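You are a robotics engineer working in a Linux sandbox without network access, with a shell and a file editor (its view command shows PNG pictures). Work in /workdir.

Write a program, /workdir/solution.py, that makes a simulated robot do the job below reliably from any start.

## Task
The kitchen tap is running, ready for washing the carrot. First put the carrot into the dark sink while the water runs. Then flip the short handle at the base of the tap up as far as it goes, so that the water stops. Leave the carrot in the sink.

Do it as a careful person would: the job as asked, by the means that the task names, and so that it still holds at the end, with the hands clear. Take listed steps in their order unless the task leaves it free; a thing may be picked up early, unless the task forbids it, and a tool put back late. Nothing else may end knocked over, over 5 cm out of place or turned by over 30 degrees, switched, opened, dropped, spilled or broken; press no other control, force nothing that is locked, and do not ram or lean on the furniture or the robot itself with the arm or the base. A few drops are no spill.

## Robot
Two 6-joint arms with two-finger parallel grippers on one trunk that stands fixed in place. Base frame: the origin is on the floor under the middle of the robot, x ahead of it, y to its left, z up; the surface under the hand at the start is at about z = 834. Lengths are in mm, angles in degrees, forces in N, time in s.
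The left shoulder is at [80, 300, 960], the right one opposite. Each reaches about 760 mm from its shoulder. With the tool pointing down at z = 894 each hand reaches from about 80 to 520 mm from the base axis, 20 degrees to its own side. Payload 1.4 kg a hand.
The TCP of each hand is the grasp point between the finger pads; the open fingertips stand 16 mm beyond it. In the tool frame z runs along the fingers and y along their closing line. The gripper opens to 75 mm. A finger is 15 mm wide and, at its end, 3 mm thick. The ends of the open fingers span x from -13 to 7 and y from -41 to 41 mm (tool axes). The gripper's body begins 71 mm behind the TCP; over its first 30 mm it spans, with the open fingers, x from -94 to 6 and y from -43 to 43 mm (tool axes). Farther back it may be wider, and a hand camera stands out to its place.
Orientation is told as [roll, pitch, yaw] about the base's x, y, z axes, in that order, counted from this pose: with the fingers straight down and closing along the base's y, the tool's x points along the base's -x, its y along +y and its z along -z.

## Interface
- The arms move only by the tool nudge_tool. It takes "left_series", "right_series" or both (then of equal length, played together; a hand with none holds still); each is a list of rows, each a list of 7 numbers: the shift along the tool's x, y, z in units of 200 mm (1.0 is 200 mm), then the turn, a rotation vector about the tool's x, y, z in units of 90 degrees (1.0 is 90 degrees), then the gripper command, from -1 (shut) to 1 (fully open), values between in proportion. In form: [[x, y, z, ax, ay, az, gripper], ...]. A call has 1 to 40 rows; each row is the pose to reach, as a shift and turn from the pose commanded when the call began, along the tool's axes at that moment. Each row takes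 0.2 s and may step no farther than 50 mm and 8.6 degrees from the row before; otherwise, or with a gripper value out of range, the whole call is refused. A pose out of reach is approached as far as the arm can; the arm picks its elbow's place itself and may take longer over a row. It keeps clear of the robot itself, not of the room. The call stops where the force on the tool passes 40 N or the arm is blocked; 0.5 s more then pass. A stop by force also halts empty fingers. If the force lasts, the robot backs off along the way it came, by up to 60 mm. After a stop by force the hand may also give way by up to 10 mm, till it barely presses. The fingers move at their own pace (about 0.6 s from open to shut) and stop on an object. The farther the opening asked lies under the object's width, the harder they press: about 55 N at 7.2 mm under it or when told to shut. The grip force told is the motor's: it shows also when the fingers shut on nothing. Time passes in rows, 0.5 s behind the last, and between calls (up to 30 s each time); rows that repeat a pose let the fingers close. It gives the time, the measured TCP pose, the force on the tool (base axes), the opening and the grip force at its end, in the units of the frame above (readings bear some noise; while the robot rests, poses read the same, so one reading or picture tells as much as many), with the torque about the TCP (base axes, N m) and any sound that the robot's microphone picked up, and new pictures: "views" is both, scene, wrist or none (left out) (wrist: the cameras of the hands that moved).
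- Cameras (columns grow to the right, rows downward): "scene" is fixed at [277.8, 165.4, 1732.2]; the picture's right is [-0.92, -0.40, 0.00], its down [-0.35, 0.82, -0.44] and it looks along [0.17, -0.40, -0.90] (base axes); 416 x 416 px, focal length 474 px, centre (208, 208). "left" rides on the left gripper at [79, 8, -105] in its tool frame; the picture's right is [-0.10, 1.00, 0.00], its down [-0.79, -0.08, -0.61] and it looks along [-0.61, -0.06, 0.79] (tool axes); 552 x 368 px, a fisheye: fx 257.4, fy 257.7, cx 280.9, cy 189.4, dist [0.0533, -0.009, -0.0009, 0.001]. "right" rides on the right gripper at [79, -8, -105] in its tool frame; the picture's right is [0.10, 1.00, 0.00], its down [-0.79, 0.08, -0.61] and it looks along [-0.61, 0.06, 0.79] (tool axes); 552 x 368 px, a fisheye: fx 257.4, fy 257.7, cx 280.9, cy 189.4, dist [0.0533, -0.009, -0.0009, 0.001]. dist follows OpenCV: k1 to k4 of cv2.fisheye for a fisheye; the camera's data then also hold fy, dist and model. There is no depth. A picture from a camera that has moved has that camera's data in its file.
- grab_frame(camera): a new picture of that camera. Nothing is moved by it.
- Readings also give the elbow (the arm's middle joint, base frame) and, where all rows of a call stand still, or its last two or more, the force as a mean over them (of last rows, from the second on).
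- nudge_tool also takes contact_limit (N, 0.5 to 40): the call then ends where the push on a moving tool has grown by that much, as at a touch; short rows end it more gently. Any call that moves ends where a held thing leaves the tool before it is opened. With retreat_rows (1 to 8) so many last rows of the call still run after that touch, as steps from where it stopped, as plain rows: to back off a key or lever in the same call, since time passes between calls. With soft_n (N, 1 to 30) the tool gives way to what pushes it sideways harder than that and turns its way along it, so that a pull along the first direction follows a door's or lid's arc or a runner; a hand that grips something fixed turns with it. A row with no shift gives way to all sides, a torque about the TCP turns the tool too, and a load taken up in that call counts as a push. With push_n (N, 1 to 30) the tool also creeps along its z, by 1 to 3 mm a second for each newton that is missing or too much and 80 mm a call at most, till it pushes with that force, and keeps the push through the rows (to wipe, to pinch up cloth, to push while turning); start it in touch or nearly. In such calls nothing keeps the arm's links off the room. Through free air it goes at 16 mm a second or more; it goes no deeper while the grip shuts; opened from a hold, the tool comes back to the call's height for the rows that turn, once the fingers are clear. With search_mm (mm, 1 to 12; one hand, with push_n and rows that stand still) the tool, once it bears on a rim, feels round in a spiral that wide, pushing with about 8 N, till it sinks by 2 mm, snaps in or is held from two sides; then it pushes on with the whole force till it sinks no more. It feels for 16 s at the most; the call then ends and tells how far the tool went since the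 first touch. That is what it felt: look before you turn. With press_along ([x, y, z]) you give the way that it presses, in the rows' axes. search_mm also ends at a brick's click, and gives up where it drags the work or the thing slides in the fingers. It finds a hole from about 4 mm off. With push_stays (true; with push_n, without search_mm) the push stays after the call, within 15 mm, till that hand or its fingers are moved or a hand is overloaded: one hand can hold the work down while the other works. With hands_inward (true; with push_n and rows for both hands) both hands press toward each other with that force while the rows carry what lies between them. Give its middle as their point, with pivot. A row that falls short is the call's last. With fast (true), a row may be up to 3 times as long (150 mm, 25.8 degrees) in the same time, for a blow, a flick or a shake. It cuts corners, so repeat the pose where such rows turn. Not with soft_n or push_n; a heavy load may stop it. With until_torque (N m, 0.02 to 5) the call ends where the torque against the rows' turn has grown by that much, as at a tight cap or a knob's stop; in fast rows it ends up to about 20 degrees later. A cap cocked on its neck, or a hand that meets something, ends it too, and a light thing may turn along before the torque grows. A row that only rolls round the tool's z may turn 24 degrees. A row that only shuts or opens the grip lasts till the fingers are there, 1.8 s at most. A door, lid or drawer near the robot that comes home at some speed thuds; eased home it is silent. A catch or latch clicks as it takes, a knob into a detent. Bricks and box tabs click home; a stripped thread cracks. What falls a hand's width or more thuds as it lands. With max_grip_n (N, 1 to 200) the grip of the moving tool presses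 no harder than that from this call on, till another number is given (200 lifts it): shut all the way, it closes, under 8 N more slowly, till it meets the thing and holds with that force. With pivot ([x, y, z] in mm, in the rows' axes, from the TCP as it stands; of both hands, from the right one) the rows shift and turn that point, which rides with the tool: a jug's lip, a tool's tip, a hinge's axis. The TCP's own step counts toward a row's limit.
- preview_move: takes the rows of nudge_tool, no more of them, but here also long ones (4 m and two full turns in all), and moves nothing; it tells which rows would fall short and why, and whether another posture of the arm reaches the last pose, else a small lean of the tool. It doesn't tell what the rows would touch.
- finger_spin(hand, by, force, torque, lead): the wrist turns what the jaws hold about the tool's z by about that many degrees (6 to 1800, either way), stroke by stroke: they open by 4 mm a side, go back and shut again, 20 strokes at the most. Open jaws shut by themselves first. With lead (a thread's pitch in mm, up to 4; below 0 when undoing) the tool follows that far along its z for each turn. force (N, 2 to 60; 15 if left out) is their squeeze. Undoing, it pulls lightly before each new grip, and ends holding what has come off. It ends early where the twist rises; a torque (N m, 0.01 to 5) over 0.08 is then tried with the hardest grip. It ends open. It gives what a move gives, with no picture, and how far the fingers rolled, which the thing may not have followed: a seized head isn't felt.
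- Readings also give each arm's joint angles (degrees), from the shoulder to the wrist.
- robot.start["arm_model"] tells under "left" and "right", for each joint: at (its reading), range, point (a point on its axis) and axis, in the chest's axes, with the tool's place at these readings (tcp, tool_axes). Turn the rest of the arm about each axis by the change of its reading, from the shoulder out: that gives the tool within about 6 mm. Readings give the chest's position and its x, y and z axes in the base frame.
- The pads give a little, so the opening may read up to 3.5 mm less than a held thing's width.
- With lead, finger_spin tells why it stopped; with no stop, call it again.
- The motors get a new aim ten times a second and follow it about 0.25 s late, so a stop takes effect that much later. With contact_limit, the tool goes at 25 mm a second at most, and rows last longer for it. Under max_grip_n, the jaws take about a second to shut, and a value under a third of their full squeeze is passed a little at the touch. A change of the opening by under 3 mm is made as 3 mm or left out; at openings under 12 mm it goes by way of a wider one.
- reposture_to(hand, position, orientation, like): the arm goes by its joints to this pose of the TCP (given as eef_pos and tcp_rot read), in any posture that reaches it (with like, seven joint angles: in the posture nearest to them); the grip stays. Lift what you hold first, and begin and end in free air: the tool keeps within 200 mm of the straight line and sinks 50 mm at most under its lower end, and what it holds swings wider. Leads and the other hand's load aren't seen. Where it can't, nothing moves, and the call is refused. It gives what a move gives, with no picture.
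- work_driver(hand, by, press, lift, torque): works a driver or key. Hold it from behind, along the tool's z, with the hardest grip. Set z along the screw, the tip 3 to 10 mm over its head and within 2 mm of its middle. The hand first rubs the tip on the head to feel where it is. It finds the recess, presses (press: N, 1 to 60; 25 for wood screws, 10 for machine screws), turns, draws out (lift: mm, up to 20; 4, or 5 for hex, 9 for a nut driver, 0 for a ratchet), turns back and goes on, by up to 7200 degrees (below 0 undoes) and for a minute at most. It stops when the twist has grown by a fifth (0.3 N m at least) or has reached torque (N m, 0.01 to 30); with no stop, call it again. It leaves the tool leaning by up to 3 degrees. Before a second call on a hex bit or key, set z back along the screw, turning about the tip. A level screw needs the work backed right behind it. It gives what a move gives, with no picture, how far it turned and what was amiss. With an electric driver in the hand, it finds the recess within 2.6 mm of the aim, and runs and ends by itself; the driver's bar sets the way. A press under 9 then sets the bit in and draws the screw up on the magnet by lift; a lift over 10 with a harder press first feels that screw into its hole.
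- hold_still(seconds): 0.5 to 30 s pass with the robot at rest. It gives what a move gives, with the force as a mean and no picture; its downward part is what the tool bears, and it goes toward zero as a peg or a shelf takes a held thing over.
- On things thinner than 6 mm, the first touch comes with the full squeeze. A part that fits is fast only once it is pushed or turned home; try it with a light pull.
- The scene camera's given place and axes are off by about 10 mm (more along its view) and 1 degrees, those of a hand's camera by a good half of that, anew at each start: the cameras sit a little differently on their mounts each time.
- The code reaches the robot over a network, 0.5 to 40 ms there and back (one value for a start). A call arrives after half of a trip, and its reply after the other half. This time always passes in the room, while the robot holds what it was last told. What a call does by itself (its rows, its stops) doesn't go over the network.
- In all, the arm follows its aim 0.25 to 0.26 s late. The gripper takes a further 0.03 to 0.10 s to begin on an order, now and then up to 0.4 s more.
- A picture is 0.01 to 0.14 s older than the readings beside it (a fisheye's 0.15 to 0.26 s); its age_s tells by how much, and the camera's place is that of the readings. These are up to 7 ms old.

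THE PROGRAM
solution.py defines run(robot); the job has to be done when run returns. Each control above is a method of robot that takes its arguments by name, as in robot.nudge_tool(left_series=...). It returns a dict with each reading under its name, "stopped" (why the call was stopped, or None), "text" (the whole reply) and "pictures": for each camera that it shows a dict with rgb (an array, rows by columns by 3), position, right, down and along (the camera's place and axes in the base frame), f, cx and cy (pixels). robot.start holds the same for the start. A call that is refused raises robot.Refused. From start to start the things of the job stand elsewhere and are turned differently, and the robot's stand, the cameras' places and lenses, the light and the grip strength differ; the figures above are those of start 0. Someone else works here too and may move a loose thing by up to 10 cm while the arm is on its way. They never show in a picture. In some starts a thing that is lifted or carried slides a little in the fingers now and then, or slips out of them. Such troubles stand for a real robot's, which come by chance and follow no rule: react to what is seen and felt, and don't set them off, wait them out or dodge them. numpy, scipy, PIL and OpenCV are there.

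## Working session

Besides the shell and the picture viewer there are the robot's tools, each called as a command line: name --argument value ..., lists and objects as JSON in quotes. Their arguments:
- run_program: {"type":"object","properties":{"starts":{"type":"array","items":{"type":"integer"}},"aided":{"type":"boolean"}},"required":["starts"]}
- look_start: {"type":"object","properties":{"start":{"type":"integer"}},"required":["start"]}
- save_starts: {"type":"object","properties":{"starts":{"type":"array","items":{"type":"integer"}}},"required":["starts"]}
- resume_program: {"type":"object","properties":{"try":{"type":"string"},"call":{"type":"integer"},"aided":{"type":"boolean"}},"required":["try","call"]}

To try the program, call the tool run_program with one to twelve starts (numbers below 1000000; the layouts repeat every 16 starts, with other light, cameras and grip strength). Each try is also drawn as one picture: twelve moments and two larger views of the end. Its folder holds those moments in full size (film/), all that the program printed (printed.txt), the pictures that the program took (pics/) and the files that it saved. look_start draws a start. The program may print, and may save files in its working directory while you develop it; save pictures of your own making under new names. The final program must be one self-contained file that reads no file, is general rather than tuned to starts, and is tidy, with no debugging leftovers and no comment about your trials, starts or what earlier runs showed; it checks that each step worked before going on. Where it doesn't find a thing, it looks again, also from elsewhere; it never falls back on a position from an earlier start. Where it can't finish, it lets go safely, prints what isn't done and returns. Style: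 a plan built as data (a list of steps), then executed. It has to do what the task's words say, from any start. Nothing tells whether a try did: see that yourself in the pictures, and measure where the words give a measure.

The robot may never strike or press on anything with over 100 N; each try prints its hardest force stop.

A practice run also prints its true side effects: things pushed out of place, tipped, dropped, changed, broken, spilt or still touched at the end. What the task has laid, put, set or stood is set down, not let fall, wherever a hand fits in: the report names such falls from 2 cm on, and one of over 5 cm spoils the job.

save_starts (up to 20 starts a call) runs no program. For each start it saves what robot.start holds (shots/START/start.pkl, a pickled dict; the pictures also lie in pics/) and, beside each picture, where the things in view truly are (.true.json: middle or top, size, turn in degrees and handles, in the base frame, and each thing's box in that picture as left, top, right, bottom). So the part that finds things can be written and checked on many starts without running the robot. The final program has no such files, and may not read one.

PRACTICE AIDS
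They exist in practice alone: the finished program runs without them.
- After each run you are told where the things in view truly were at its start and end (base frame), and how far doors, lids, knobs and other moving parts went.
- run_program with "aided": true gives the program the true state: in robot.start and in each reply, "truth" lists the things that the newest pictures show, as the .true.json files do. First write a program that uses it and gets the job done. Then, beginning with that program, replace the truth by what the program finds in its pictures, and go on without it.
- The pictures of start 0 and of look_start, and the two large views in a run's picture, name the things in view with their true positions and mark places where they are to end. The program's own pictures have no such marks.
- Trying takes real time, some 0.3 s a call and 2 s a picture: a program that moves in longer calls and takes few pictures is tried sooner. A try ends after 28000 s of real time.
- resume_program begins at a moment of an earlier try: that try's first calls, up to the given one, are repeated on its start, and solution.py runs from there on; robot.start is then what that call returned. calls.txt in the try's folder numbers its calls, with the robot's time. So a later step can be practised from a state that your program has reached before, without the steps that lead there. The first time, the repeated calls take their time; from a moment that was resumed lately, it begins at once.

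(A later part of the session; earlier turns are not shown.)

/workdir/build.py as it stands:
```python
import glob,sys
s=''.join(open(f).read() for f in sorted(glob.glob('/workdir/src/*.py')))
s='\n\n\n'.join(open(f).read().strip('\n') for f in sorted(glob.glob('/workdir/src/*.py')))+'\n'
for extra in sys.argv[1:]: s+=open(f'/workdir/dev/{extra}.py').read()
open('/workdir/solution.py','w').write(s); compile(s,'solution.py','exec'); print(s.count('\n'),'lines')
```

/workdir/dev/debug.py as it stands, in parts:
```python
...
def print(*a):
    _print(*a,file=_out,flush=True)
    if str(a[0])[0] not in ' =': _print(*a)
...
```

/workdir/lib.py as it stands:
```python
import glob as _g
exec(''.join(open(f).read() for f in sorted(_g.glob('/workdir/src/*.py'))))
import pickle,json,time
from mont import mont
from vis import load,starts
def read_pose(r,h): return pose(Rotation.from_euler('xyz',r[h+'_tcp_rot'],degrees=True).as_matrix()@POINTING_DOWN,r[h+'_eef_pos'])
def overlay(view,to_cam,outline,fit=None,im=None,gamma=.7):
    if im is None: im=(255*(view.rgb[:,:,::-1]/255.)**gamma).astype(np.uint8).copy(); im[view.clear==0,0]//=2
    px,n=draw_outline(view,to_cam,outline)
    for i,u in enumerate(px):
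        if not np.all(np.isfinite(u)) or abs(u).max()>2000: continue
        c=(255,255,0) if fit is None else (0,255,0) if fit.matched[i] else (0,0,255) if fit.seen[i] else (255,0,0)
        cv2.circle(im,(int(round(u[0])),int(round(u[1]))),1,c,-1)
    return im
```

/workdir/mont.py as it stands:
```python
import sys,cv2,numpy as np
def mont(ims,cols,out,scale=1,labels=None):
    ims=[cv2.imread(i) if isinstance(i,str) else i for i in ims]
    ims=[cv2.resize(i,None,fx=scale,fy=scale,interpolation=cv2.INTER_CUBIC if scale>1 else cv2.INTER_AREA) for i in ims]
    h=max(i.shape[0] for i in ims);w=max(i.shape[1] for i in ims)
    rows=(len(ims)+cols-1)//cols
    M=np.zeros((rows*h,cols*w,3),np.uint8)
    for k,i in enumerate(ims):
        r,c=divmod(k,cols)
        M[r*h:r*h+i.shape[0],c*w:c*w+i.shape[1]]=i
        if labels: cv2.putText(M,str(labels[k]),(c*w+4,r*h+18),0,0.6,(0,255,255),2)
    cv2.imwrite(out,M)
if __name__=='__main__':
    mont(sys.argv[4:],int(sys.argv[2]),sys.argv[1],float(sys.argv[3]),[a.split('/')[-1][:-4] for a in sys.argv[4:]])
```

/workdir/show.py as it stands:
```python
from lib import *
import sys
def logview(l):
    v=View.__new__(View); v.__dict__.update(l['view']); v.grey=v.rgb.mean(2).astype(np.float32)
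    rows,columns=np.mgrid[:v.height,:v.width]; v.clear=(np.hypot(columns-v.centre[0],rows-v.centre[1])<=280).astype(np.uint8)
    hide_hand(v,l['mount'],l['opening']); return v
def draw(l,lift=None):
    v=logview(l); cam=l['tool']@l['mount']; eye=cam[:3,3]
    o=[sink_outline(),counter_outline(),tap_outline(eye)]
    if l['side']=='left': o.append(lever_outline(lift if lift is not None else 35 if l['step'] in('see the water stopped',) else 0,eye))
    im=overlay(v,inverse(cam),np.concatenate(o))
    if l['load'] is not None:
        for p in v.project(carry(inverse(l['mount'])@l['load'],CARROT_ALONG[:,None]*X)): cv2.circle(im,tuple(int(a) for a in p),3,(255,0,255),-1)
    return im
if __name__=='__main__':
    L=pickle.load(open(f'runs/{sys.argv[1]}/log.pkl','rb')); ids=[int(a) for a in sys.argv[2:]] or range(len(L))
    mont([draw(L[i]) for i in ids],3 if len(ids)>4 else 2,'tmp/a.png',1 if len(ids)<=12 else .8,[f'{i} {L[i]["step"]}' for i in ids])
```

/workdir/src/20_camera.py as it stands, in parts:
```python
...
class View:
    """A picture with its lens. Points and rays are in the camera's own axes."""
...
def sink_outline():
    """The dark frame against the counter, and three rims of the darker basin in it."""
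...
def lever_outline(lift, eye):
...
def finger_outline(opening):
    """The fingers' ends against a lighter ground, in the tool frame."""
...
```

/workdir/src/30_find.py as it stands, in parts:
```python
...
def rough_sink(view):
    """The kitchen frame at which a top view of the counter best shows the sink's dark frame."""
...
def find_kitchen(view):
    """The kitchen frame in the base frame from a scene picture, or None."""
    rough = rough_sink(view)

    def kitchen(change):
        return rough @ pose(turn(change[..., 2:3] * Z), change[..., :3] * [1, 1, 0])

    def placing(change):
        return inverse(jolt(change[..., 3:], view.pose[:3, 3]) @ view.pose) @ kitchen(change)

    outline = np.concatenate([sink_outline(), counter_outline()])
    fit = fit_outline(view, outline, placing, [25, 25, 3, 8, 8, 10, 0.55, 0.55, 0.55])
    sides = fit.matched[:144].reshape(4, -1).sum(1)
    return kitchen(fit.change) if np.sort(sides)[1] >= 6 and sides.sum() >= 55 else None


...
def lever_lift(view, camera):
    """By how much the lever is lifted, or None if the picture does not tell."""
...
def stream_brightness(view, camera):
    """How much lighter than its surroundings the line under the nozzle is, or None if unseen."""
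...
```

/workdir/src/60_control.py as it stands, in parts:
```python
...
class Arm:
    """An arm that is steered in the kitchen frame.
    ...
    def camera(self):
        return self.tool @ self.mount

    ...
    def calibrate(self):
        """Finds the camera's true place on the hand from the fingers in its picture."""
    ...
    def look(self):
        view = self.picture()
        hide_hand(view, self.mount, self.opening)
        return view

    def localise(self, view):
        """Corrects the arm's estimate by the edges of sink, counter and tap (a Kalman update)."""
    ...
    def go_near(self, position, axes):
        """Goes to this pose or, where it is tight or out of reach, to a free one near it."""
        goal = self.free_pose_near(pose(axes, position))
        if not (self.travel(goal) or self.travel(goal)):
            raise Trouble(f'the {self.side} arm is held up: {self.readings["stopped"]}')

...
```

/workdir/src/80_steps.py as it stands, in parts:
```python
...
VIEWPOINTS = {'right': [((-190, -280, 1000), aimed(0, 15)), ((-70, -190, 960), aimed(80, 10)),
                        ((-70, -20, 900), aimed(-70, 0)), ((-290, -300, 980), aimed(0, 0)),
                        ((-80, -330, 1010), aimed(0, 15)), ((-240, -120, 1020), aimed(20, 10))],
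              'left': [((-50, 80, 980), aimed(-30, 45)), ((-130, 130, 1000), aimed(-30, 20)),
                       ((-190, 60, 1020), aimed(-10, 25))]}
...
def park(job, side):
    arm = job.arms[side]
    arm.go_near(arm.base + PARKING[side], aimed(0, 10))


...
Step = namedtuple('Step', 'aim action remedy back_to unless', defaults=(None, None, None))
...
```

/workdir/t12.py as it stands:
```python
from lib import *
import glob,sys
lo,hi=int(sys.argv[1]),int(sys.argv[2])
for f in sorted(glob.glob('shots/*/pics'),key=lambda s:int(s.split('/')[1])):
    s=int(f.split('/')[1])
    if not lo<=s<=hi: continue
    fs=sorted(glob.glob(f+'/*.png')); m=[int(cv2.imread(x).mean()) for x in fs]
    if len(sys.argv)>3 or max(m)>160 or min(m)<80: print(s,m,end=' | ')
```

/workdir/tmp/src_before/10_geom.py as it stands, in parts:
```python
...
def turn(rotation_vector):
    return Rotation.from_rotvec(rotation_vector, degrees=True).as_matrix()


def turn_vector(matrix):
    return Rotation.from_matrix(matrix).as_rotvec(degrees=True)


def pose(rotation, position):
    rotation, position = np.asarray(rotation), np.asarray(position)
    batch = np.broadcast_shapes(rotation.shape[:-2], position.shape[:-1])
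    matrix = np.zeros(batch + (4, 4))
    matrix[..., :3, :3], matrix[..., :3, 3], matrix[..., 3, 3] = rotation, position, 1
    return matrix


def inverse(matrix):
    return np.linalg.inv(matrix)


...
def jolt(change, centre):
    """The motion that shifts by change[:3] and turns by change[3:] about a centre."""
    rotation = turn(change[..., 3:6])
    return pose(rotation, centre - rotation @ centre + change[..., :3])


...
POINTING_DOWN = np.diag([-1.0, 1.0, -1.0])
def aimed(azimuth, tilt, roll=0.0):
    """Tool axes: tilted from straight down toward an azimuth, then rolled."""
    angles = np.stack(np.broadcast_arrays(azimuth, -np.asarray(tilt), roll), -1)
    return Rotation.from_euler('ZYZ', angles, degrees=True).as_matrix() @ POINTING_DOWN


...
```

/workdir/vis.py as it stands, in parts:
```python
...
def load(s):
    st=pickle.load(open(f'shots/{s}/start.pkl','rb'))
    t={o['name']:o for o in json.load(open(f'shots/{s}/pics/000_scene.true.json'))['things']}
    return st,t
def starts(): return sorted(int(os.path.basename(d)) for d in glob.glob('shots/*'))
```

View /workdir/tmp/a.png

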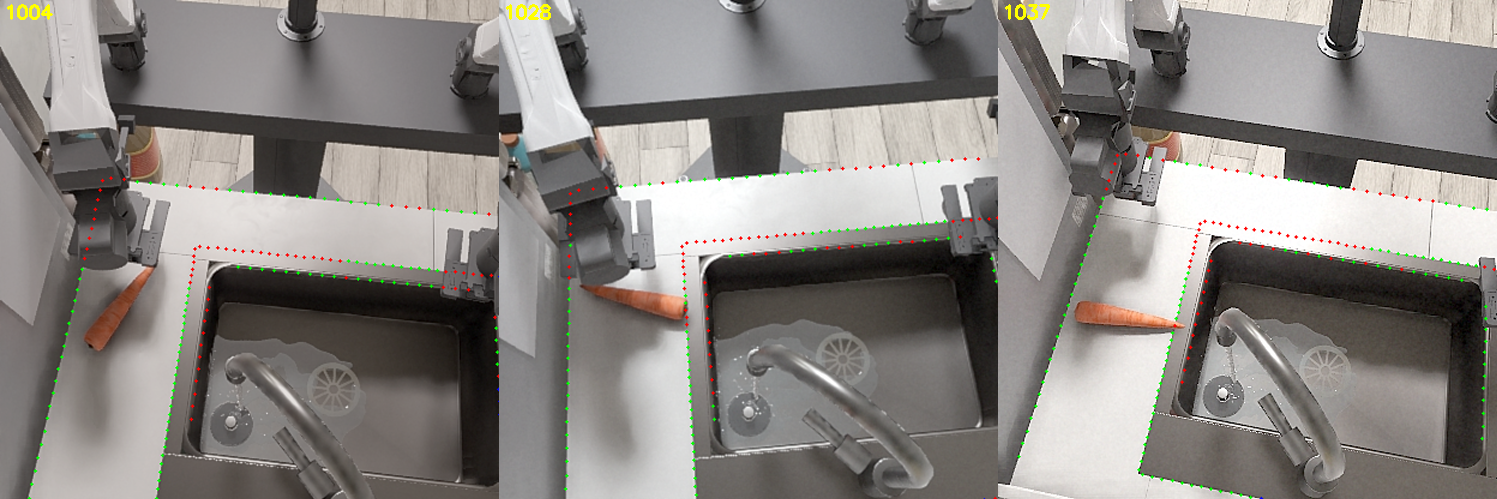

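save_starts --starts '[6000,6001,6002,6003,6004,6005,6006,6007,6008,6009,6010,6011,6012,6013,6014,6015,6016,6017,6018,6019]'

```text
shots/6000: start.pkl, pics/000_scene.true.json, pics/000_right.true.json, pics/000_left.true.json
shots/6001: start.pkl, pics/000_scene.true.json, pics/000_right.true.json, pics/000_left.true.json
shots/6002: start.pkl, pics/000_scene.true.json, pics/000_right.true.json, pics/000_left.true.json
shots/6003: start.pkl, pics/000_scene.true.json, pics/000_right.true.json, pics/000_left.true.json
shots/6004: start.pkl, pics/000_scene.true.json, pics/000_right.true.json, pics/000_left.true.json
shots/6005: start.pkl, pics/000_scene.true.json, pics/000_right.true.json, pics/000_left.true.json
shots/6006: start.pkl, pics/000_scene.true.json, pics/000_right.true.json, pics/000_left.true.json
shots/6007: start.pkl, pics/000_scene.true.json, pics/000_right.true.json, pics/000_left.true.json
shots/6008: start.pkl, pics/000_scene.true.json, pics/000_right.true.json, pics/000_left.true.json
shots/6009: start.pkl, pics/000_scene.true.json, pics/000_right.true.json, pics/000_left.true.json
shots/6010: start.pkl, pics/000_scene.true.json, pics/000_right.true.json, pics/000_left.true.json
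shots/6011: start.pkl, pics/000_scene.true.json, pics/000_right.true.json, pics/000_left.true.json
shots/6012: start.pkl, pics/000_scene.true.json, pics/000_right.true.json, pics/000_left.true.json
shots/6013: start.pkl, pics/000_scene.true.json, pics/000_right.true.json, pics/000_left.true.json
shots/6014: start.pkl, pics/000_scene.true.json, pics/000_right.true.json, pics/000_left.true.json
shots/6015: start.pkl, pics/000_scene.true.json, pics/000_right.true.json, pics/000_left.true.json
shots/6016: start.pkl, pics/000_scene.true.json, pics/000_right.true.json, pics/000_left.true.json
shots/6017: start.pkl, pics/000_scene.true.json, pics/000_right.true.json, pics/000_left.true.json
shots/6018: start.pkl, pics/000_scene.true.json, pics/000_right.true.json, pics/000_left.true.json
shots/6019: start.pkl, pics/000_scene.true.json, pics/000_right.true.json, pics/000_left.true.json
```

save_starts --starts '[6020,6021,6022,6023,6024,6025,6026,6027,6028,6029,6030,6031,6032,6033,6034,6035,6036,6037,6038,6039]'

```text
shots/6020: start.pkl, pics/000_scene.true.json, pics/000_right.true.json, pics/000_left.true.json
shots/6021: start.pkl, pics/000_scene.true.json, pics/000_right.true.json, pics/000_left.true.json
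shots/6022: start.pkl, pics/000_scene.true.json, pics/000_right.true.json, pics/000_left.true.json
shots/6023: start.pkl, pics/000_scene.true.json, pics/000_right.true.json, pics/000_left.true.json
shots/6024: start.pkl, pics/000_scene.true.json, pics/000_right.true.json, pics/000_left.true.json
shots/6025: start.pkl, pics/000_scene.true.json, pics/000_right.true.json, pics/000_left.true.json
shots/6026: start.pkl, pics/000_scene.true.json, pics/000_right.true.json, pics/000_left.true.json
shots/6027: start.pkl, pics/000_scene.true.json, pics/000_right.true.json, pics/000_left.true.json
shots/6028: start.pkl, pics/000_scene.true.json, pics/000_right.true.json, pics/000_left.true.json
shots/6029: start.pkl, pics/000_scene.true.json, pics/000_right.true.json, pics/000_left.true.json
shots/6030: start.pkl, pics/000_scene.true.json, pics/000_right.true.json, pics/000_left.true.json
shots/6031: start.pkl, pics/000_scene.true.json, pics/000_right.true.json, pics/000_left.true.json
shots/6032: start.pkl, pics/000_scene.true.json, pics/000_right.true.json, pics/000_left.true.json
shots/6033: start.pkl, pics/000_scene.true.json, pics/000_right.true.json, pics/000_left.true.json
shots/6034: start.pkl, pics/000_scene.true.json, pics/000_right.true.json, pics/000_left.true.json
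shots/6035: start.pkl, pics/000_scene.true.json, pics/000_right.true.json, pics/000_left.true.json
shots/6036: start.pkl, pics/000_scene.true.json, pics/000_right.true.json, pics/000_left.true.json
shots/6037: start.pkl, pics/000_scene.true.json, pics/000_right.true.json, pics/000_left.true.json
shots/6038: start.pkl, pics/000_scene.true.json, pics/000_right.true.json, pics/000_left.true.json
shots/6039: start.pkl, pics/000_scene.true.json, pics/000_right.true.json, pics/000_left.true.json
```

save_starts --starts '[6040,6041,6042,6043,6044,6045,6046,6047,6048,6049,6050,6051,6052,6053,6054,6055,6056,6057,6058,6059]'

```text
shots/6040: start.pkl, pics/000_scene.true.json, pics/000_right.true.json, pics/000_left.true.json
shots/6041: start.pkl, pics/000_scene.true.json, pics/000_right.true.json, pics/000_left.true.json
shots/6042: start.pkl, pics/000_scene.true.json, pics/000_right.true.json, pics/000_left.true.json
shots/6043: start.pkl, pics/000_scene.true.json, pics/000_right.true.json, pics/000_left.true.json
shots/6044: start.pkl, pics/000_scene.true.json, pics/000_right.true.json, pics/000_left.true.json
shots/6045: start.pkl, pics/000_scene.true.json, pics/000_right.true.json, pics/000_left.true.json
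shots/6046: start.pkl, pics/000_scene.true.json, pics/000_right.true.json, pics/000_left.true.json
shots/6047: start.pkl, pics/000_scene.true.json, pics/000_right.true.json, pics/000_left.true.json
shots/6048: start.pkl, pics/000_scene.true.json, pics/000_right.true.json, pics/000_left.true.json
shots/6049: start.pkl, pics/000_scene.true.json, pics/000_right.true.json, pics/000_left.true.json
shots/6050: start.pkl, pics/000_scene.true.json, pics/000_right.true.json, pics/000_left.true.json
shots/6051: start.pkl, pics/000_scene.true.json, pics/000_right.true.json, pics/000_left.true.json
shots/6052: start.pkl, pics/000_scene.true.json, pics/000_right.true.json, pics/000_left.true.json
shots/6053: start.pkl, pics/000_scene.true.json, pics/000_right.true.json, pics/000_left.true.json
shots/6054: start.pkl, pics/000_scene.true.json, pics/000_right.true.json, pics/000_left.true.json
shots/6055: start.pkl, pics/000_scene.true.json, pics/000_right.true.json, pics/000_left.true.json
shots/6056: start.pkl, pics/000_scene.true.json, pics/000_right.true.json, pics/000_left.true.json
shots/6057: start.pkl, pics/000_scene.true.json, pics/000_right.true.json, pics/000_left.true.json
shots/6058: start.pkl, pics/000_scene.true.json, pics/000_right.true.json, pics/000_left.true.json
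shots/6059: start.pkl, pics/000_scene.true.json, pics/000_right.true.json, pics/000_left.true.json
```

save_starts --starts '[6060,6061,6062,6063,6064,6065,6066,6067,6068,6069,6070,6071,6072,6073,6074,6075,6076,6077,6078,6079]'

```text
shots/6060: start.pkl, pics/000_scene.true.json, pics/000_right.true.json, pics/000_left.true.json
shots/6061: start.pkl, pics/000_scene.true.json, pics/000_right.true.json, pics/000_left.true.json
shots/6062: start.pkl, pics/000_scene.true.json, pics/000_right.true.json, pics/000_left.true.json
shots/6063: start.pkl, pics/000_scene.true.json, pics/000_right.true.json, pics/000_left.true.json
shots/6064: start.pkl, pics/000_scene.true.json, pics/000_right.true.json, pics/000_left.true.json
shots/6065: start.pkl, pics/000_scene.true.json, pics/000_right.true.json, pics/000_left.true.json
shots/6066: start.pkl, pics/000_scene.true.json, pics/000_right.true.json, pics/000_left.true.json
shots/6067: start.pkl, pics/000_scene.true.json, pics/000_right.true.json, pics/000_left.true.json
shots/6068: start.pkl, pics/000_scene.true.json, pics/000_right.true.json, pics/000_left.true.json
shots/6069: start.pkl, pics/000_scene.true.json, pics/000_right.true.json, pics/000_left.true.json
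shots/6070: start.pkl, pics/000_scene.true.json, pics/000_right.true.json, pics/000_left.true.json
shots/6071: start.pkl, pics/000_scene.true.json, pics/000_right.true.json, pics/000_left.true.json
shots/6072: start.pkl, pics/000_scene.true.json, pics/000_right.true.json, pics/000_left.true.json
shots/6073: start.pkl, pics/000_scene.true.json, pics/000_right.true.json, pics/000_left.true.json
shots/6074: start.pkl, pics/000_scene.true.json, pics/000_right.true.json, pics/000_left.true.json
shots/6075: start.pkl, pics/000_scene.true.json, pics/000_right.true.json, pics/000_left.true.json
shots/6076: start.pkl, pics/000_scene.true.json, pics/000_right.true.json, pics/000_left.true.json
shots/6077: start.pkl, pics/000_scene.true.json, pics/000_right.true.json, pics/000_left.true.json
shots/6078: start.pkl, pics/000_scene.true.json, pics/000_right.true.json, pics/000_left.true.json
shots/6079: start.pkl, pics/000_scene.true.json, pics/000_right.true.json, pics/000_left.true.json
```

save_starts --starts '[6080,6081,6082,6083,6084,6085,6086,6087,6088,6089,6090,6091,6092,6093,6094,6095,6096,6097,6098,6099]'

```text
shots/6080: start.pkl, pics/000_scene.true.json, pics/000_right.true.json, pics/000_left.true.json
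shots/6081: start.pkl, pics/000_scene.true.json, pics/000_right.true.json, pics/000_left.true.json
shots/6082: start.pkl, pics/000_scene.true.json, pics/000_right.true.json, pics/000_left.true.json
shots/6083: start.pkl, pics/000_scene.true.json, pics/000_right.true.json, pics/000_left.true.json
shots/6084: start.pkl, pics/000_scene.true.json, pics/000_right.true.json, pics/000_left.true.json
shots/6085: start.pkl, pics/000_scene.true.json, pics/000_right.true.json, pics/000_left.true.json
shots/6086: start.pkl, pics/000_scene.true.json, pics/000_right.true.json, pics/000_left.true.json
shots/6087: start.pkl, pics/000_scene.true.json, pics/000_right.true.json, pics/000_left.true.json
shots/6088: start.pkl, pics/000_scene.true.json, pics/000_right.true.json, pics/000_left.true.json
shots/6089: start.pkl, pics/000_scene.true.json, pics/000_right.true.json, pics/000_left.true.json
shots/6090: start.pkl, pics/000_scene.true.json, pics/000_right.true.json, pics/000_left.true.json
shots/6091: start.pkl, pics/000_scene.true.json, pics/000_right.true.json, pics/000_left.true.json
shots/6092: start.pkl, pics/000_scene.true.json, pics/000_right.true.json, pics/000_left.true.json
shots/6093: start.pkl, pics/000_scene.true.json, pics/000_right.true.json, pics/000_left.true.json
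shots/6094: start.pkl, pics/000_scene.true.json, pics/000_right.true.json, pics/000_left.true.json
shots/6095: start.pkl, pics/000_scene.true.json, pics/000_right.true.json, pics/000_left.true.json
shots/6096: start.pkl, pics/000_scene.true.json, pics/000_right.true.json, pics/000_left.true.json
shots/6097: start.pkl, pics/000_scene.true.json, pics/000_right.true.json, pics/000_left.true.json
shots/6098: start.pkl, pics/000_scene.true.json, pics/000_right.true.json, pics/000_left.true.json
shots/6099: start.pkl, pics/000_scene.true.json, pics/000_right.true.json, pics/000_left.true.json
```

save_starts --starts '[6100,6101,6102,6103,6104,6105,6106,6107,6108,6109,6110,6111,6112,6113,6114,6115,6116,6117,6118,6119]'

```text
shots/6100: start.pkl, pics/000_scene.true.json, pics/000_right.true.json, pics/000_left.true.json
shots/6101: start.pkl, pics/000_scene.true.json, pics/000_right.true.json, pics/000_left.true.json
shots/6102: start.pkl, pics/000_scene.true.json, pics/000_right.true.json, pics/000_left.true.json
shots/6103: start.pkl, pics/000_scene.true.json, pics/000_right.true.json, pics/000_left.true.json
shots/6104: start.pkl, pics/000_scene.true.json, pics/000_right.true.json, pics/000_left.true.json
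shots/6105: start.pkl, pics/000_scene.true.json, pics/000_right.true.json, pics/000_left.true.json
shots/6106: start.pkl, pics/000_scene.true.json, pics/000_right.true.json, pics/000_left.true.json
shots/6107: start.pkl, pics/000_scene.true.json, pics/000_right.true.json, pics/000_left.true.json
shots/6108: start.pkl, pics/000_scene.true.json, pics/000_right.true.json, pics/000_left.true.json
shots/6109: start.pkl, pics/000_scene.true.json, pics/000_right.true.json, pics/000_left.true.json
shots/6110: start.pkl, pics/000_scene.true.json, pics/000_right.true.json, pics/000_left.true.json
shots/6111: start.pkl, pics/000_scene.true.json, pics/000_right.true.json, pics/000_left.true.json
shots/6112: start.pkl, pics/000_scene.true.json, pics/000_right.true.json, pics/000_left.true.json
shots/6113: start.pkl, pics/000_scene.true.json, pics/000_right.true.json, pics/000_left.true.json
shots/6114: start.pkl, pics/000_scene.true.json, pics/000_right.true.json, pics/000_left.true.json
shots/6115: start.pkl, pics/000_scene.true.json, pics/000_right.true.json, pics/000_left.true.json
shots/6116: start.pkl, pics/000_scene.true.json, pics/000_right.true.json, pics/000_left.true.json
shots/6117: start.pkl, pics/000_scene.true.json, pics/000_right.true.json, pics/000_left.true.json
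shots/6118: start.pkl, pics/000_scene.true.json, pics/000_right.true.json, pics/000_left.true.json
shots/6119: start.pkl, pics/000_scene.true.json, pics/000_right.true.json, pics/000_left.true.json
```

```bash
cd /workdir && python t12.py 0 7000; echo; cat > t14.py <<'E'
from lib import *
import lib,sys
from multiprocessing import Pool
_fo=fit_outline; last={}
def fit_outline(v,o,p,s):
    last['fit']=_fo(v,o,p,s); last['p']=p; last['o']=o; return last['fit']
lib.fit_outline=fit_outline
def one(s):
    st,t=load(s); v=View(st['pictures']['scene']); K=lib.find_kitchen(v); f=last['fit']; r=rough_sink(v); c=f.change
    K2=r@pose(turn(c[2]*Z),c[:3]*[1,1,0]); o=last['o']; alongx=np.abs((o[:,1]-o[:,0])[:,0])>.5
    return [s,K is None,*(r[:2,3]-t['sink']['top'][:2]),turn_vector(r[:3,:3])[2],*(K2[:2,3]-t['sink']['top'][:2]),turn_vector(K2[:3,:3])[2],f.matched[alongx].sum(),f.matched[~alongx].sum(),f.matched.sum()/f.seen.sum(),*t['sink']['top'][:2],t['sink']['yaw']]
if __name__=='__main__':
    with Pool(2) as p: E=np.array(p.map(one,starts()))
    np.save('tmp/kitch.npy',E)
    np.set_printoptions(suppress=True,precision=2,linewidth=200)
    print(len(E),E[:,1].sum()); print(E.min(0)); print(E.max(0)); print(E[E[:,1]>0]); print(E[np.argsort(-np.hypot(E[:,5],E[:,6]))[:8]])
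E
time OMP_NUM_THREADS=1 python t14.py
```

```text
2010 [242, 122, 131] | 
236 5.0
[  0.     0.   -80.   -58.    -2.5  -26.31 -24.61  -2.17  44.    42.     0.57 524.   -32.   -90.  ]
[6119.      1.     44.     38.      2.5    19.11   25.78    1.61  112.    119.      0.95  574.    118.    -90.  ]
[[1004.      1.     44.      8.      0.     18.3     3.99   -0.37   52.     47.      0.6   574.    118.    -90.  ]
 [1028.      1.      8.     20.      0.     -6.63   16.42   -0.77   47.     44.      0.57  574.    118.    -90.  ]
 [1037.      1.     16.     10.      0.     -4.07   -6.05    0.78   64.     51.      0.62  524.     68.    -90.  ]
 [6040.      1.     22.     10.      2.5     5.37   10.63   -0.09   49.     52.      0.66  524.     68.    -90.  ]
 [6089.      1.     -4.     20.      0.     -5.39    2.91    0.46   44.     60.      0.62  574.    118.    -90.  ]]
[[6105.      0.    -22.      8.      0.    -26.31    4.6     0.17   76.     86.      0.82  574.    118.    -90.  ]
 [6119.      0.    -20.    -18.      0.    -25.8    -6.86    0.78  108.    111.      0.9   524.     18.    -90.  ]
 [6066.      0.    -28.    -28.      0.    -10.2   -24.61   -0.9    83.    112.      0.79  574.    118.    -90.  ]
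 [  27.      0.    -22.      2.      0.    -25.96   -0.35    1.05   90.     90.      0.84  574.    118.    -90.  ]
 [6076.      0.      8.     38.      0.     -2.31   25.78    0.15   71.     72.      0.83  574.    118.    -90.  ]
 [1031.      0.    -14.     30.      0.    -18.97   15.87    0.44  100.     98.      0.84  524.     18.    -90.  ]
 [   3.      0.     -4.     20.      0.     -4.79   22.63    0.49   74.    101.      0.81  574.    118.    -90.  ]
 [5098.      0.    -26.    -12.      0.    -22.87    0.95   -0.12   85.    107.      0.86  524.     18.    -90.  ]]
real	3m17.848s
user	6m10.451s
sys	0m12.447s
```

```bash
cd /workdir && cp -r src tmp/src_before_dazzle && python - <<'E'
p='src/30_find.py'; s=open(p).read()
old="""    sides = fit.matched[:144].reshape(4, -1).sum(1)
    return kitchen(fit.change) if np.sort(sides)[1] >= 6 and sides.sum() >= 55 else None
"""
new="""    lengthwise, crosswise = fit.matched @ np.abs(outline[:, 1] - outline[:, 0])[:, :2]
    if min(lengthwise, crosswise) < 25 or fit.matched.sum() < 0.4 * fit.seen.sum():
        return None
    return kitchen(fit.change)
"""
assert old in s; open(p,'w').write(s.replace(old,new))
E
cat > dev/peek.py <<'E'

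def _peek(job):
    arm=job.arms['left']
    for position, axes in VIEWPOINTS['left']+[((-60,100,930),aimed(-30,0)),((-120,100,1000),aimed(0,0)),((-60,60,1000),aimed(-60,15))]:
        arm.go_near(position, axes); arm.look()
    park(job,'left')
    arm=job.arms['right']; calibrate(job,'right')
    for position, axes in VIEWPOINTS['right'][:1]+[((-190,-20,1000),aimed(0,30)),((-130,20,980),aimed(-10,35))]:
        arm.go_near(position, axes); v=arm.look(); arm.localise(v); lever_lift(v,arm.camera); stream_brightness(v,arm.camera)
PLAN=PLAN[:3]+[Step('peek',_peek)]
E
python build.py debug peek; cat > t15.py <<'E'
from lib import *
import lib
for s in (0,3,1004,1028,6089):
    st,t=load(s); pic=dict(st['pictures']['scene']); a=lib.find_kitchen(View(pic)) is not None
    out=[a]
    for f in (lambda i:i[::-1],lambda i:i[:,::-1],lambda i:i.transpose(1,0,2),lambda i:255-i):
        q=dict(pic); q['rgb']=np.ascontiguousarray(f(pic['rgb'])); out.append(lib.find_kitchen(View(q)) is not None)
    print(s,out)
E
python t15.py
```

```text
1457 lines
0 [True, False, True, False, False]
3 [True, False, True, False, False]
1004 [True, False, True, False, False]
1028 [True, False, True, False, False]
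6089 [True, False, True, False, False]
```

run_program --starts '[2010]' --aided true

```text
start 2010: the program ran to its end; ended at 67 s after 37 calls; force stops 0; side effects: none; picture: runs/025_start2010/film.png
truly, at the start (base frame, mm): carrot middle [461.0, -332.0, 850.0], turned 156.0 degrees; sink top [524.0, 18.0, 661.0], turned -90.0 degrees; kitchen tap lever middle [672.0, -32.0, 883.0], turned to 35.0 degrees (shut 0.0, open 35.0); laundry soap bottle middle [465.0, 358.0, 916.0], turned -80.0 degrees; air freshener pot middle [485.0, 470.0, 990.0], turned -90.0 degrees; sink plug middle [600.0, -150.0, 676.0], turned -90.0 degrees; pothos plant middle [590.0, 488.0, 1116.0], turned -90.0 degrees; kitchen tap spout middle [648.0, -57.0, 1072.0], turned to 0.0 degrees (shut 0.0, open -45.0); middle fridge door middle [309.0, -704.0, 834.0], turned to 0.0 degrees (shut 0.0, open 92.0); chiller drawer middle [493.0, -689.0, 750.0], slid to 0.0 (shut 0.0, open 271.0); left sink cabinet door middle [279.0, 231.0, 448.0], turned to 0.0 degrees (shut 0.0, open 90.0)
truly, at the end (base frame, mm): carrot middle [461.0, -332.0, 850.0], turned 156.0 degrees; sink top [524.0, 18.0, 661.0], turned -90.0 degrees; kitchen tap lever middle [672.0, -32.0, 883.0], turned to 35.0 degrees (shut 0.0, open 35.0); laundry soap bottle middle [465.0, 358.0, 916.0], turned -80.0 degrees; kitchen tap spout middle [648.0, -57.0, 1072.0], turned to 0.0 degrees (shut 0.0, open -45.0); air freshener pot middle [485.0, 470.0, 990.0], turned -90.0 degrees; sink plug middle [600.0, -150.0, 676.0], turned -90.0 degrees; pothos plant middle [590.0, 488.0, 1116.0], turned -90.0 degrees
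truly, parts that move: kitchen tap lever turns from 0 (shut) to 35 (open) degrees: 35 at the start, 35 to 35 on the way, 35 at the end; kitchen tap spout turns from 0 (shut) to -45 (open) degrees: 0 at the start, 0 to 0 on the way, 0 at the end; middle fridge door turns from 0 (shut) to 92 (open) degrees: 0 at the start, 0 to 0 on the way, 0 at the end; chiller drawer slides from 0 (shut) to 271 (open) mm: 0 at the start, 0 to 0 on the way, 0 at the end; left sink cabinet door turns from 0 (shut) to 90 (open) degrees: 0 at the start, 0 to 0 on the way, 0 at the end
The carrot lies in the sink and the tap is shut.
```

```bash
cd /workdir && grep -v "^      " runs/025_start2010/trace.txt; cat > t16.py <<'E'
from show import *
L=pickle.load(open('runs/025_start2010/log.pkl','rb'))
ims=[]
for i in (0,1,2,3,4,5,8,9):
    l=L[i]; v=logview(l); cam=l['tool']@l['mount']; eye=cam[:3,3]
    im=(255*(v.rgb[:,:,::-1]/255.)**(4 if i<6 else .7)).astype(np.uint8).copy()
    ims.append(overlay(v,inverse(cam),np.concatenate([sink_outline(),lever_outline(0,eye)])[::2],im=im))
mont(ims,3,'tmp/a.png',1,[str(i) for i in range(9)])
E
python t16.py
```

```text
== find the sink
    find_kitchen -> [p[511.3 11.8 0.0] x[10.0 -0.0 0.0] z[0.0 0.0 10.0]]
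== raise the hands
== draw the left arm back
    calibrate True 0.93 [3.3 -1.8 3.7]
    localise #7 True 169 183 chi 1.8 [-11.4 -5.2 -2.4] off [0.1 0.1 0.1 2.7 -0.9 -1.5]
    lever_lift -> None
    stream_brightness -> None
    localise #8 True 208 229 chi 2.2 [3.2 -3.2 -1.0] off [-0.3 -0.1 0.1 3.4 -0.8 -2.0]
    lever_lift -> 0.50
    stream_brightness -> 1.13
    localise #9 True 183 211 chi 1.1 [-0.5 0.0 -0.7] off [-0.3 0.1 0.1 3.3 -0.8 -2.0]
    lever_lift -> 0.50
    stream_brightness -> 1.01
The carrot lies in the sink and the tap is shut.
```

View /workdir/tmp/a.png

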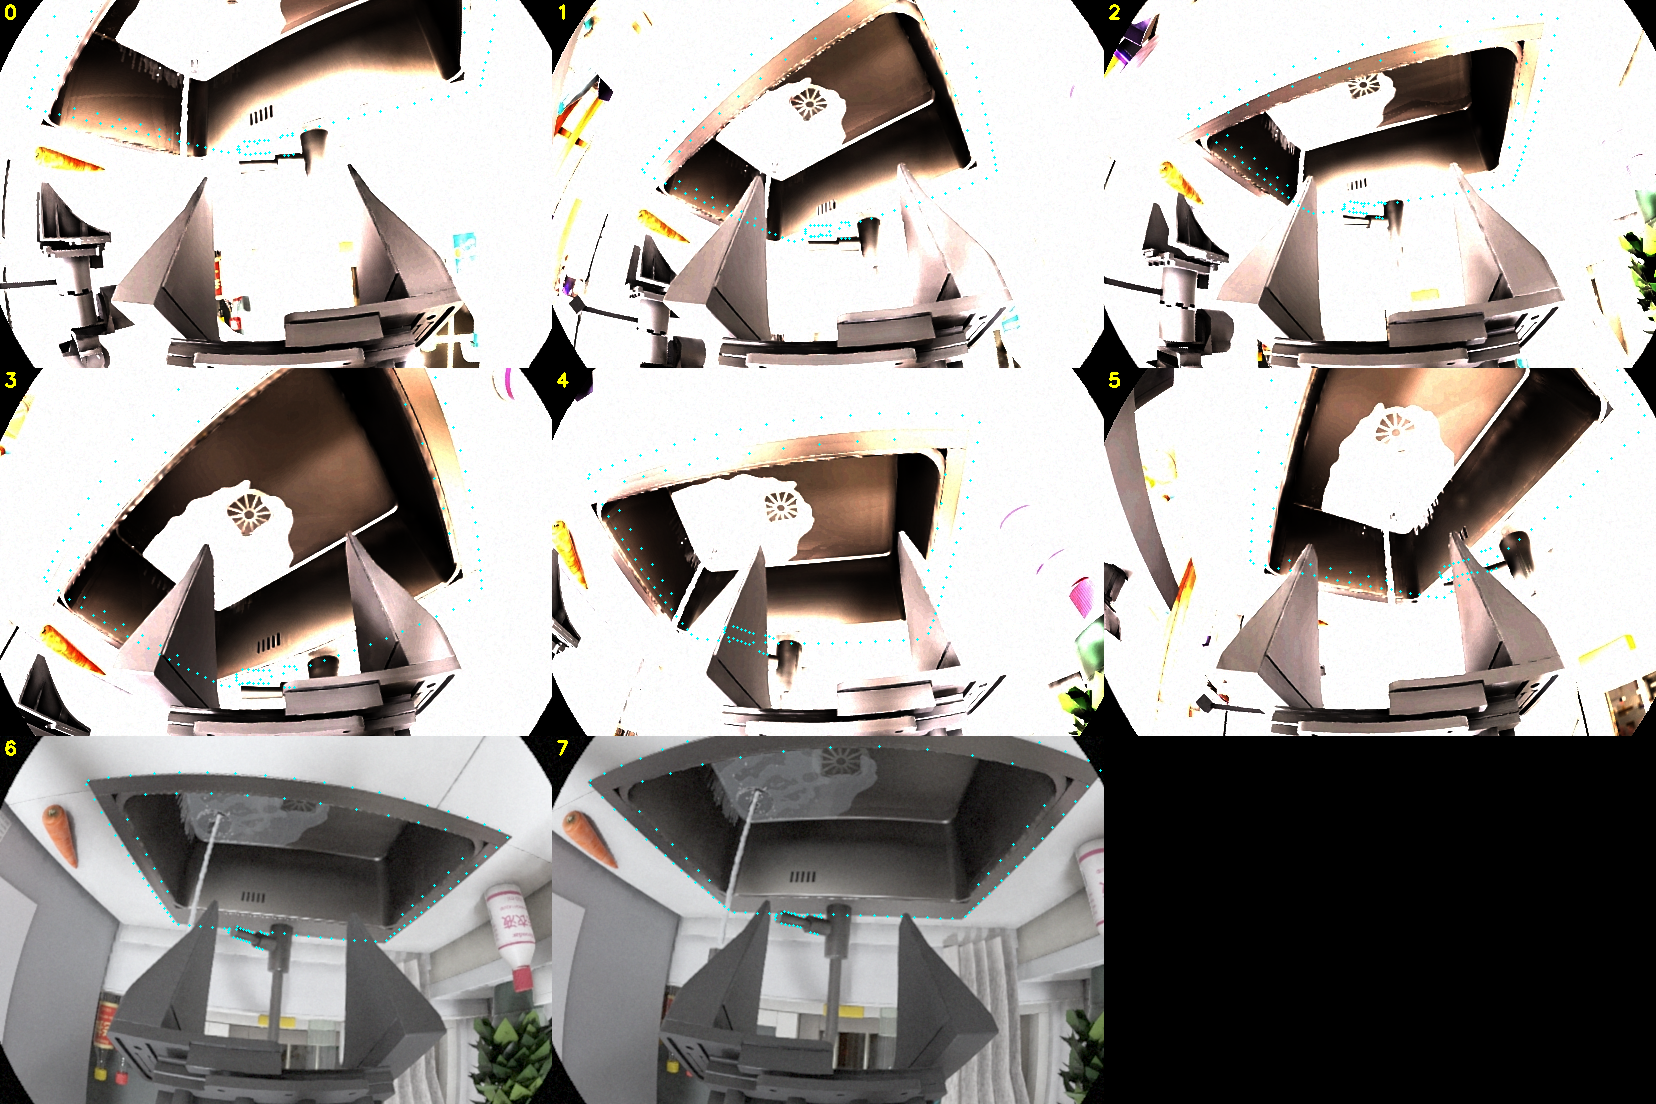

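```bash
cd /workdir && cat > t17.py <<'E'
from show import *
import sys
np.set_printoptions(suppress=True,precision=1,linewidth=200)
L=pickle.load(open('runs/025_start2010/log.pkl','rb'))
L2=pickle.load(open('runs/017_start2010/log.pkl','rb'))
def dz(l,g=4):
    l=dict(l); l['view']=dict(l['view']); l['view']['rgb']=(255*(l['view']['rgb']/255.)**g).astype(np.uint8); return l
ims=[]
for i,l in enumerate(L[:6]+L2[6:9]):
    v=logview(l); v.clear[:]=1; rows,columns=np.mgrid[:v.height,:v.width]; inside=np.hypot(columns-v.centre[0],rows-v.centre[1])<=280
    pc=np.percentile(v.grey[inside],[1,5,10,25,50])
    v=logview(dz(l)); v.clear[:]=1; rough=l['mount']
    placing=lambda c: inverse(jolt(c,rough[:3,3])@rough)
    o=finger_outline(75); f=fit_outline(v,o,placing,[7,7,7,.4,.4,.4])
    print(i,pc,'%.2f'%f.matched.mean(),f.change)
    ims.append(overlay(v,placing(f.change),o,f,gamma=1))
mont(ims,3,'tmp/a.png',1,[str(i) for i in range(9)])
import glob
P=[]
for d in glob.glob('runs/01[0-7]*/log.pkl'):
    if '2010' in d: continue
    for l in pickle.load(open(d,'rb')):
        g=l['view']['rgb'].mean(2); P.append(np.percentile(g[inside],[1,5,10,25,50]))
print(np.max(P,0))
E
python t17.py
```

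```text
0 [ 78.  123.7 144.7 210.  254.3] 0.70 [ 2.2  1.3  8.3 -0.4  0.1  0.1]
1 [ 92.3 129.  169.7 225.7 254.3] 0.31 [ 3.   0.7  5.1  0.1 -0.  -0.1]
2 [ 69.7 115.7 153.7 220.7 254.3] 0.33 [ 1.4 -2.6 19.5 -0.3  0.1  0.2]
3 [ 60.3  93.3 120.  167.7 249.7] 0.35 [ 1.5  1.2  9.  -0.1  0.1  0. ]
4 [ 89.3 127.  167.3 236.7 254.3] 0.25 [10.8  3.6  3.3 -0.1  0.   0. ]
5 [ 80.  118.3 145.3 213.  254. ] 0.59 [ 1.3  1.1  9.7 -0.1  0.3  0. ]
6 [108.  173.  210.7 253.7 254.7] 0.14 [22.2 10.7 13.  -0.1  0.1 -0. ]
7 [100.7 177.7 216.7 253.7 254.7] 0.19 [18.9  7.9  7.6 -0.   0.1 -0.1]
8 [101.  182.7 224.  254.  254.7] 0.16 [13.6  5.  12.4 -0.1  0.1 -0. ]
[ 27.3  47.7  61.   92.  170.3]
```

View /workdir/tmp/a.png

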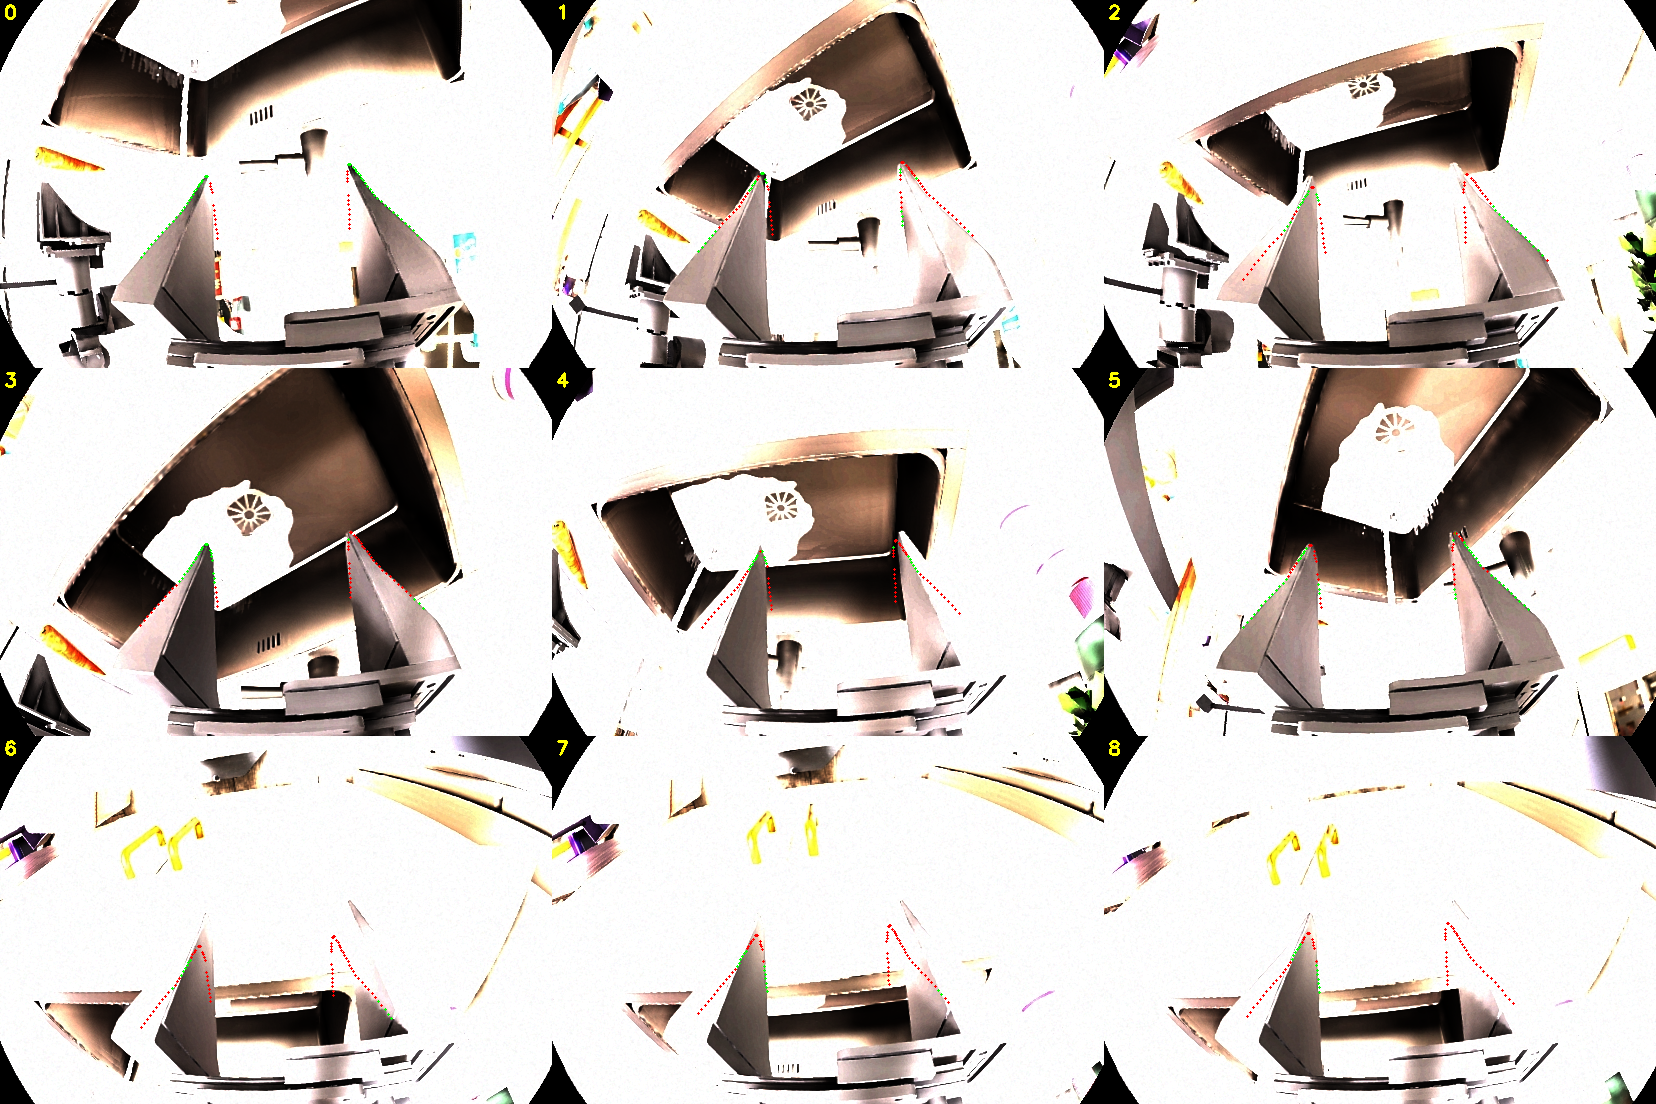

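```bash
cd /workdir && cat > t18.py <<'E'
from show import *
import lib,sys
np.set_printoptions(suppress=True,precision=1,linewidth=200)
L=pickle.load(open('runs/025_start2010/log.pkl','rb'))
def dz(l,g=4):
    l=dict(l); l['view']=dict(l['view']); l['view']['rgb']=(255*(l['view']['rgb']/255.)**g).astype(np.uint8); return l
rough=L[0]['mount']; mount=jolt(np.array([2.2,1.3,8.3,-.4,.1,.1]),rough[:3,3])@rough
st,t=load(2010)
class FR:
    def grab_frame(s,camera): return st
_fo=fit_outline; last={}
def fo(v,o,p,s):
    last['fit']=_fo(v,o,p,s); last['p']=p; last['o']=o; return last['fit']
lib.fit_outline=fo
K=pose(np.eye(3),[511.3,11.8,0]); K=lib.find_kitchen(View(st['pictures']['scene']))
ims=[]
seq=len(sys.argv)>1
for i,l in enumerate(L[:6]):
    if not seq or i==0: rd=dict(st); arm=Arm(FR(),rd,'left',K); arm.mount=mount
    T=View.__new__(View); P=l['view']['pose']@inverse(rough)
    rd['left_eef_pos']=P[:3,3]; rd['left_tcp_rot']=Rotation.from_matrix(P[:3,:3]@POINTING_DOWN).as_euler('xyz',degrees=True)
    l=dz(l); l['mount']=mount; v=logview(l)
    v.clear[cv2.erode(v.grey,np.ones((15,15)))>230]=0
    T0=arm.tool; ok=arm.localise(v); f=last['fit']
    print(i,ok,f.matched.sum(),f.seen.sum(),'chi %.1f'%np.linalg.norm(f.change),(arm.tool-T0)[:3,3],arm.base,arm.offsets,lever_lift(v,arm.camera),stream_brightness(v,arm.camera))
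    im=overlay(v,last['p'](f.change),last['o'],f,gamma=1); ims.append(overlay(v,last['p'](f.change),lever_outline(0,arm.camera[:3,3]),im=im))
mont(ims,3,'tmp/a.png',1,[str(i) for i in range(9)])
E
python t18.py seq; python t18.py
```

```text
0 True 51 124 chi 3.8 [-32.5  15.5 -11.5] [-474.5  304.8  953.8] [ 0.2  0.   0.1  2.1  1.8 -2.2] None 0.0637131929397583
1 False 39 128 chi 3.0 [0. 0. 0.] [-474.5  304.8  953.8] [ 0.2  0.   0.1  2.1  1.8 -2.2] None None
2 False 46 148 chi 1.5 [0. 0. 0.] [-474.5  304.8  953.8] [ 0.2  0.   0.1  2.1  1.8 -2.2] None 1.8395692110061646
3 False 33 96 chi 3.8 [0. 0. 0.] [-474.5  304.8  953.8] [ 0.2  0.   0.1  2.1  1.8 -2.2] None None
4 True 53 110 chi 5.7 [-0.3 -2.1  5.3] [-472.2  302.8  956.6] [-0.2 -0.4  0.1  2.4  1.7 -0.8] None None
5 True 43 97 chi 2.4 [ 0.6 -1.2 -2. ] [-473.7  301.9  958.2] [-0.2 -0.   0.3  1.9  1.5 -0.9] None -0.006237506866455078
0 True 51 124 chi 3.8 [-32.5  15.5 -11.5] [-474.5  304.8  953.8] [ 0.2  0.   0.1  2.1  1.8 -2.2] None 0.0637131929397583
1 True 66 142 chi 1.4 [-13.    5.8   1.2] [-461.4  294.6  960.7] [-0.  -0.1 -0.1  0.7  0.7  0.1] -0.5 None
2 True 88 194 chi 5.5 [-31.7  29.4  14.2] [-485.9  315.1  967. ] [-0.7 -0.7 -0.5  0.  -2.4  1.1] 15.0 1.8589617013931274
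3 True 49 93 chi 3.7 [-7.  31.3  9.1] [-458.8  320.8  964. ] [ 0.1 -0.6 -0.1  0.   0.7  0.2] None None
4 True 58 110 chi 3.2 [-30.2  15.4   2. ] [-471.7  307.8  958.4] [-0.3 -0.2 -0.2  1.7  2.4  1. ] None None
5 True 50 100 chi 2.0 [-17.2   1.4   2.6] [-473.7  287.8  959.1] [ 0.  -0.2 -0.3 -0.7 -1.4 -0.7] None 1.4063458442687988
```

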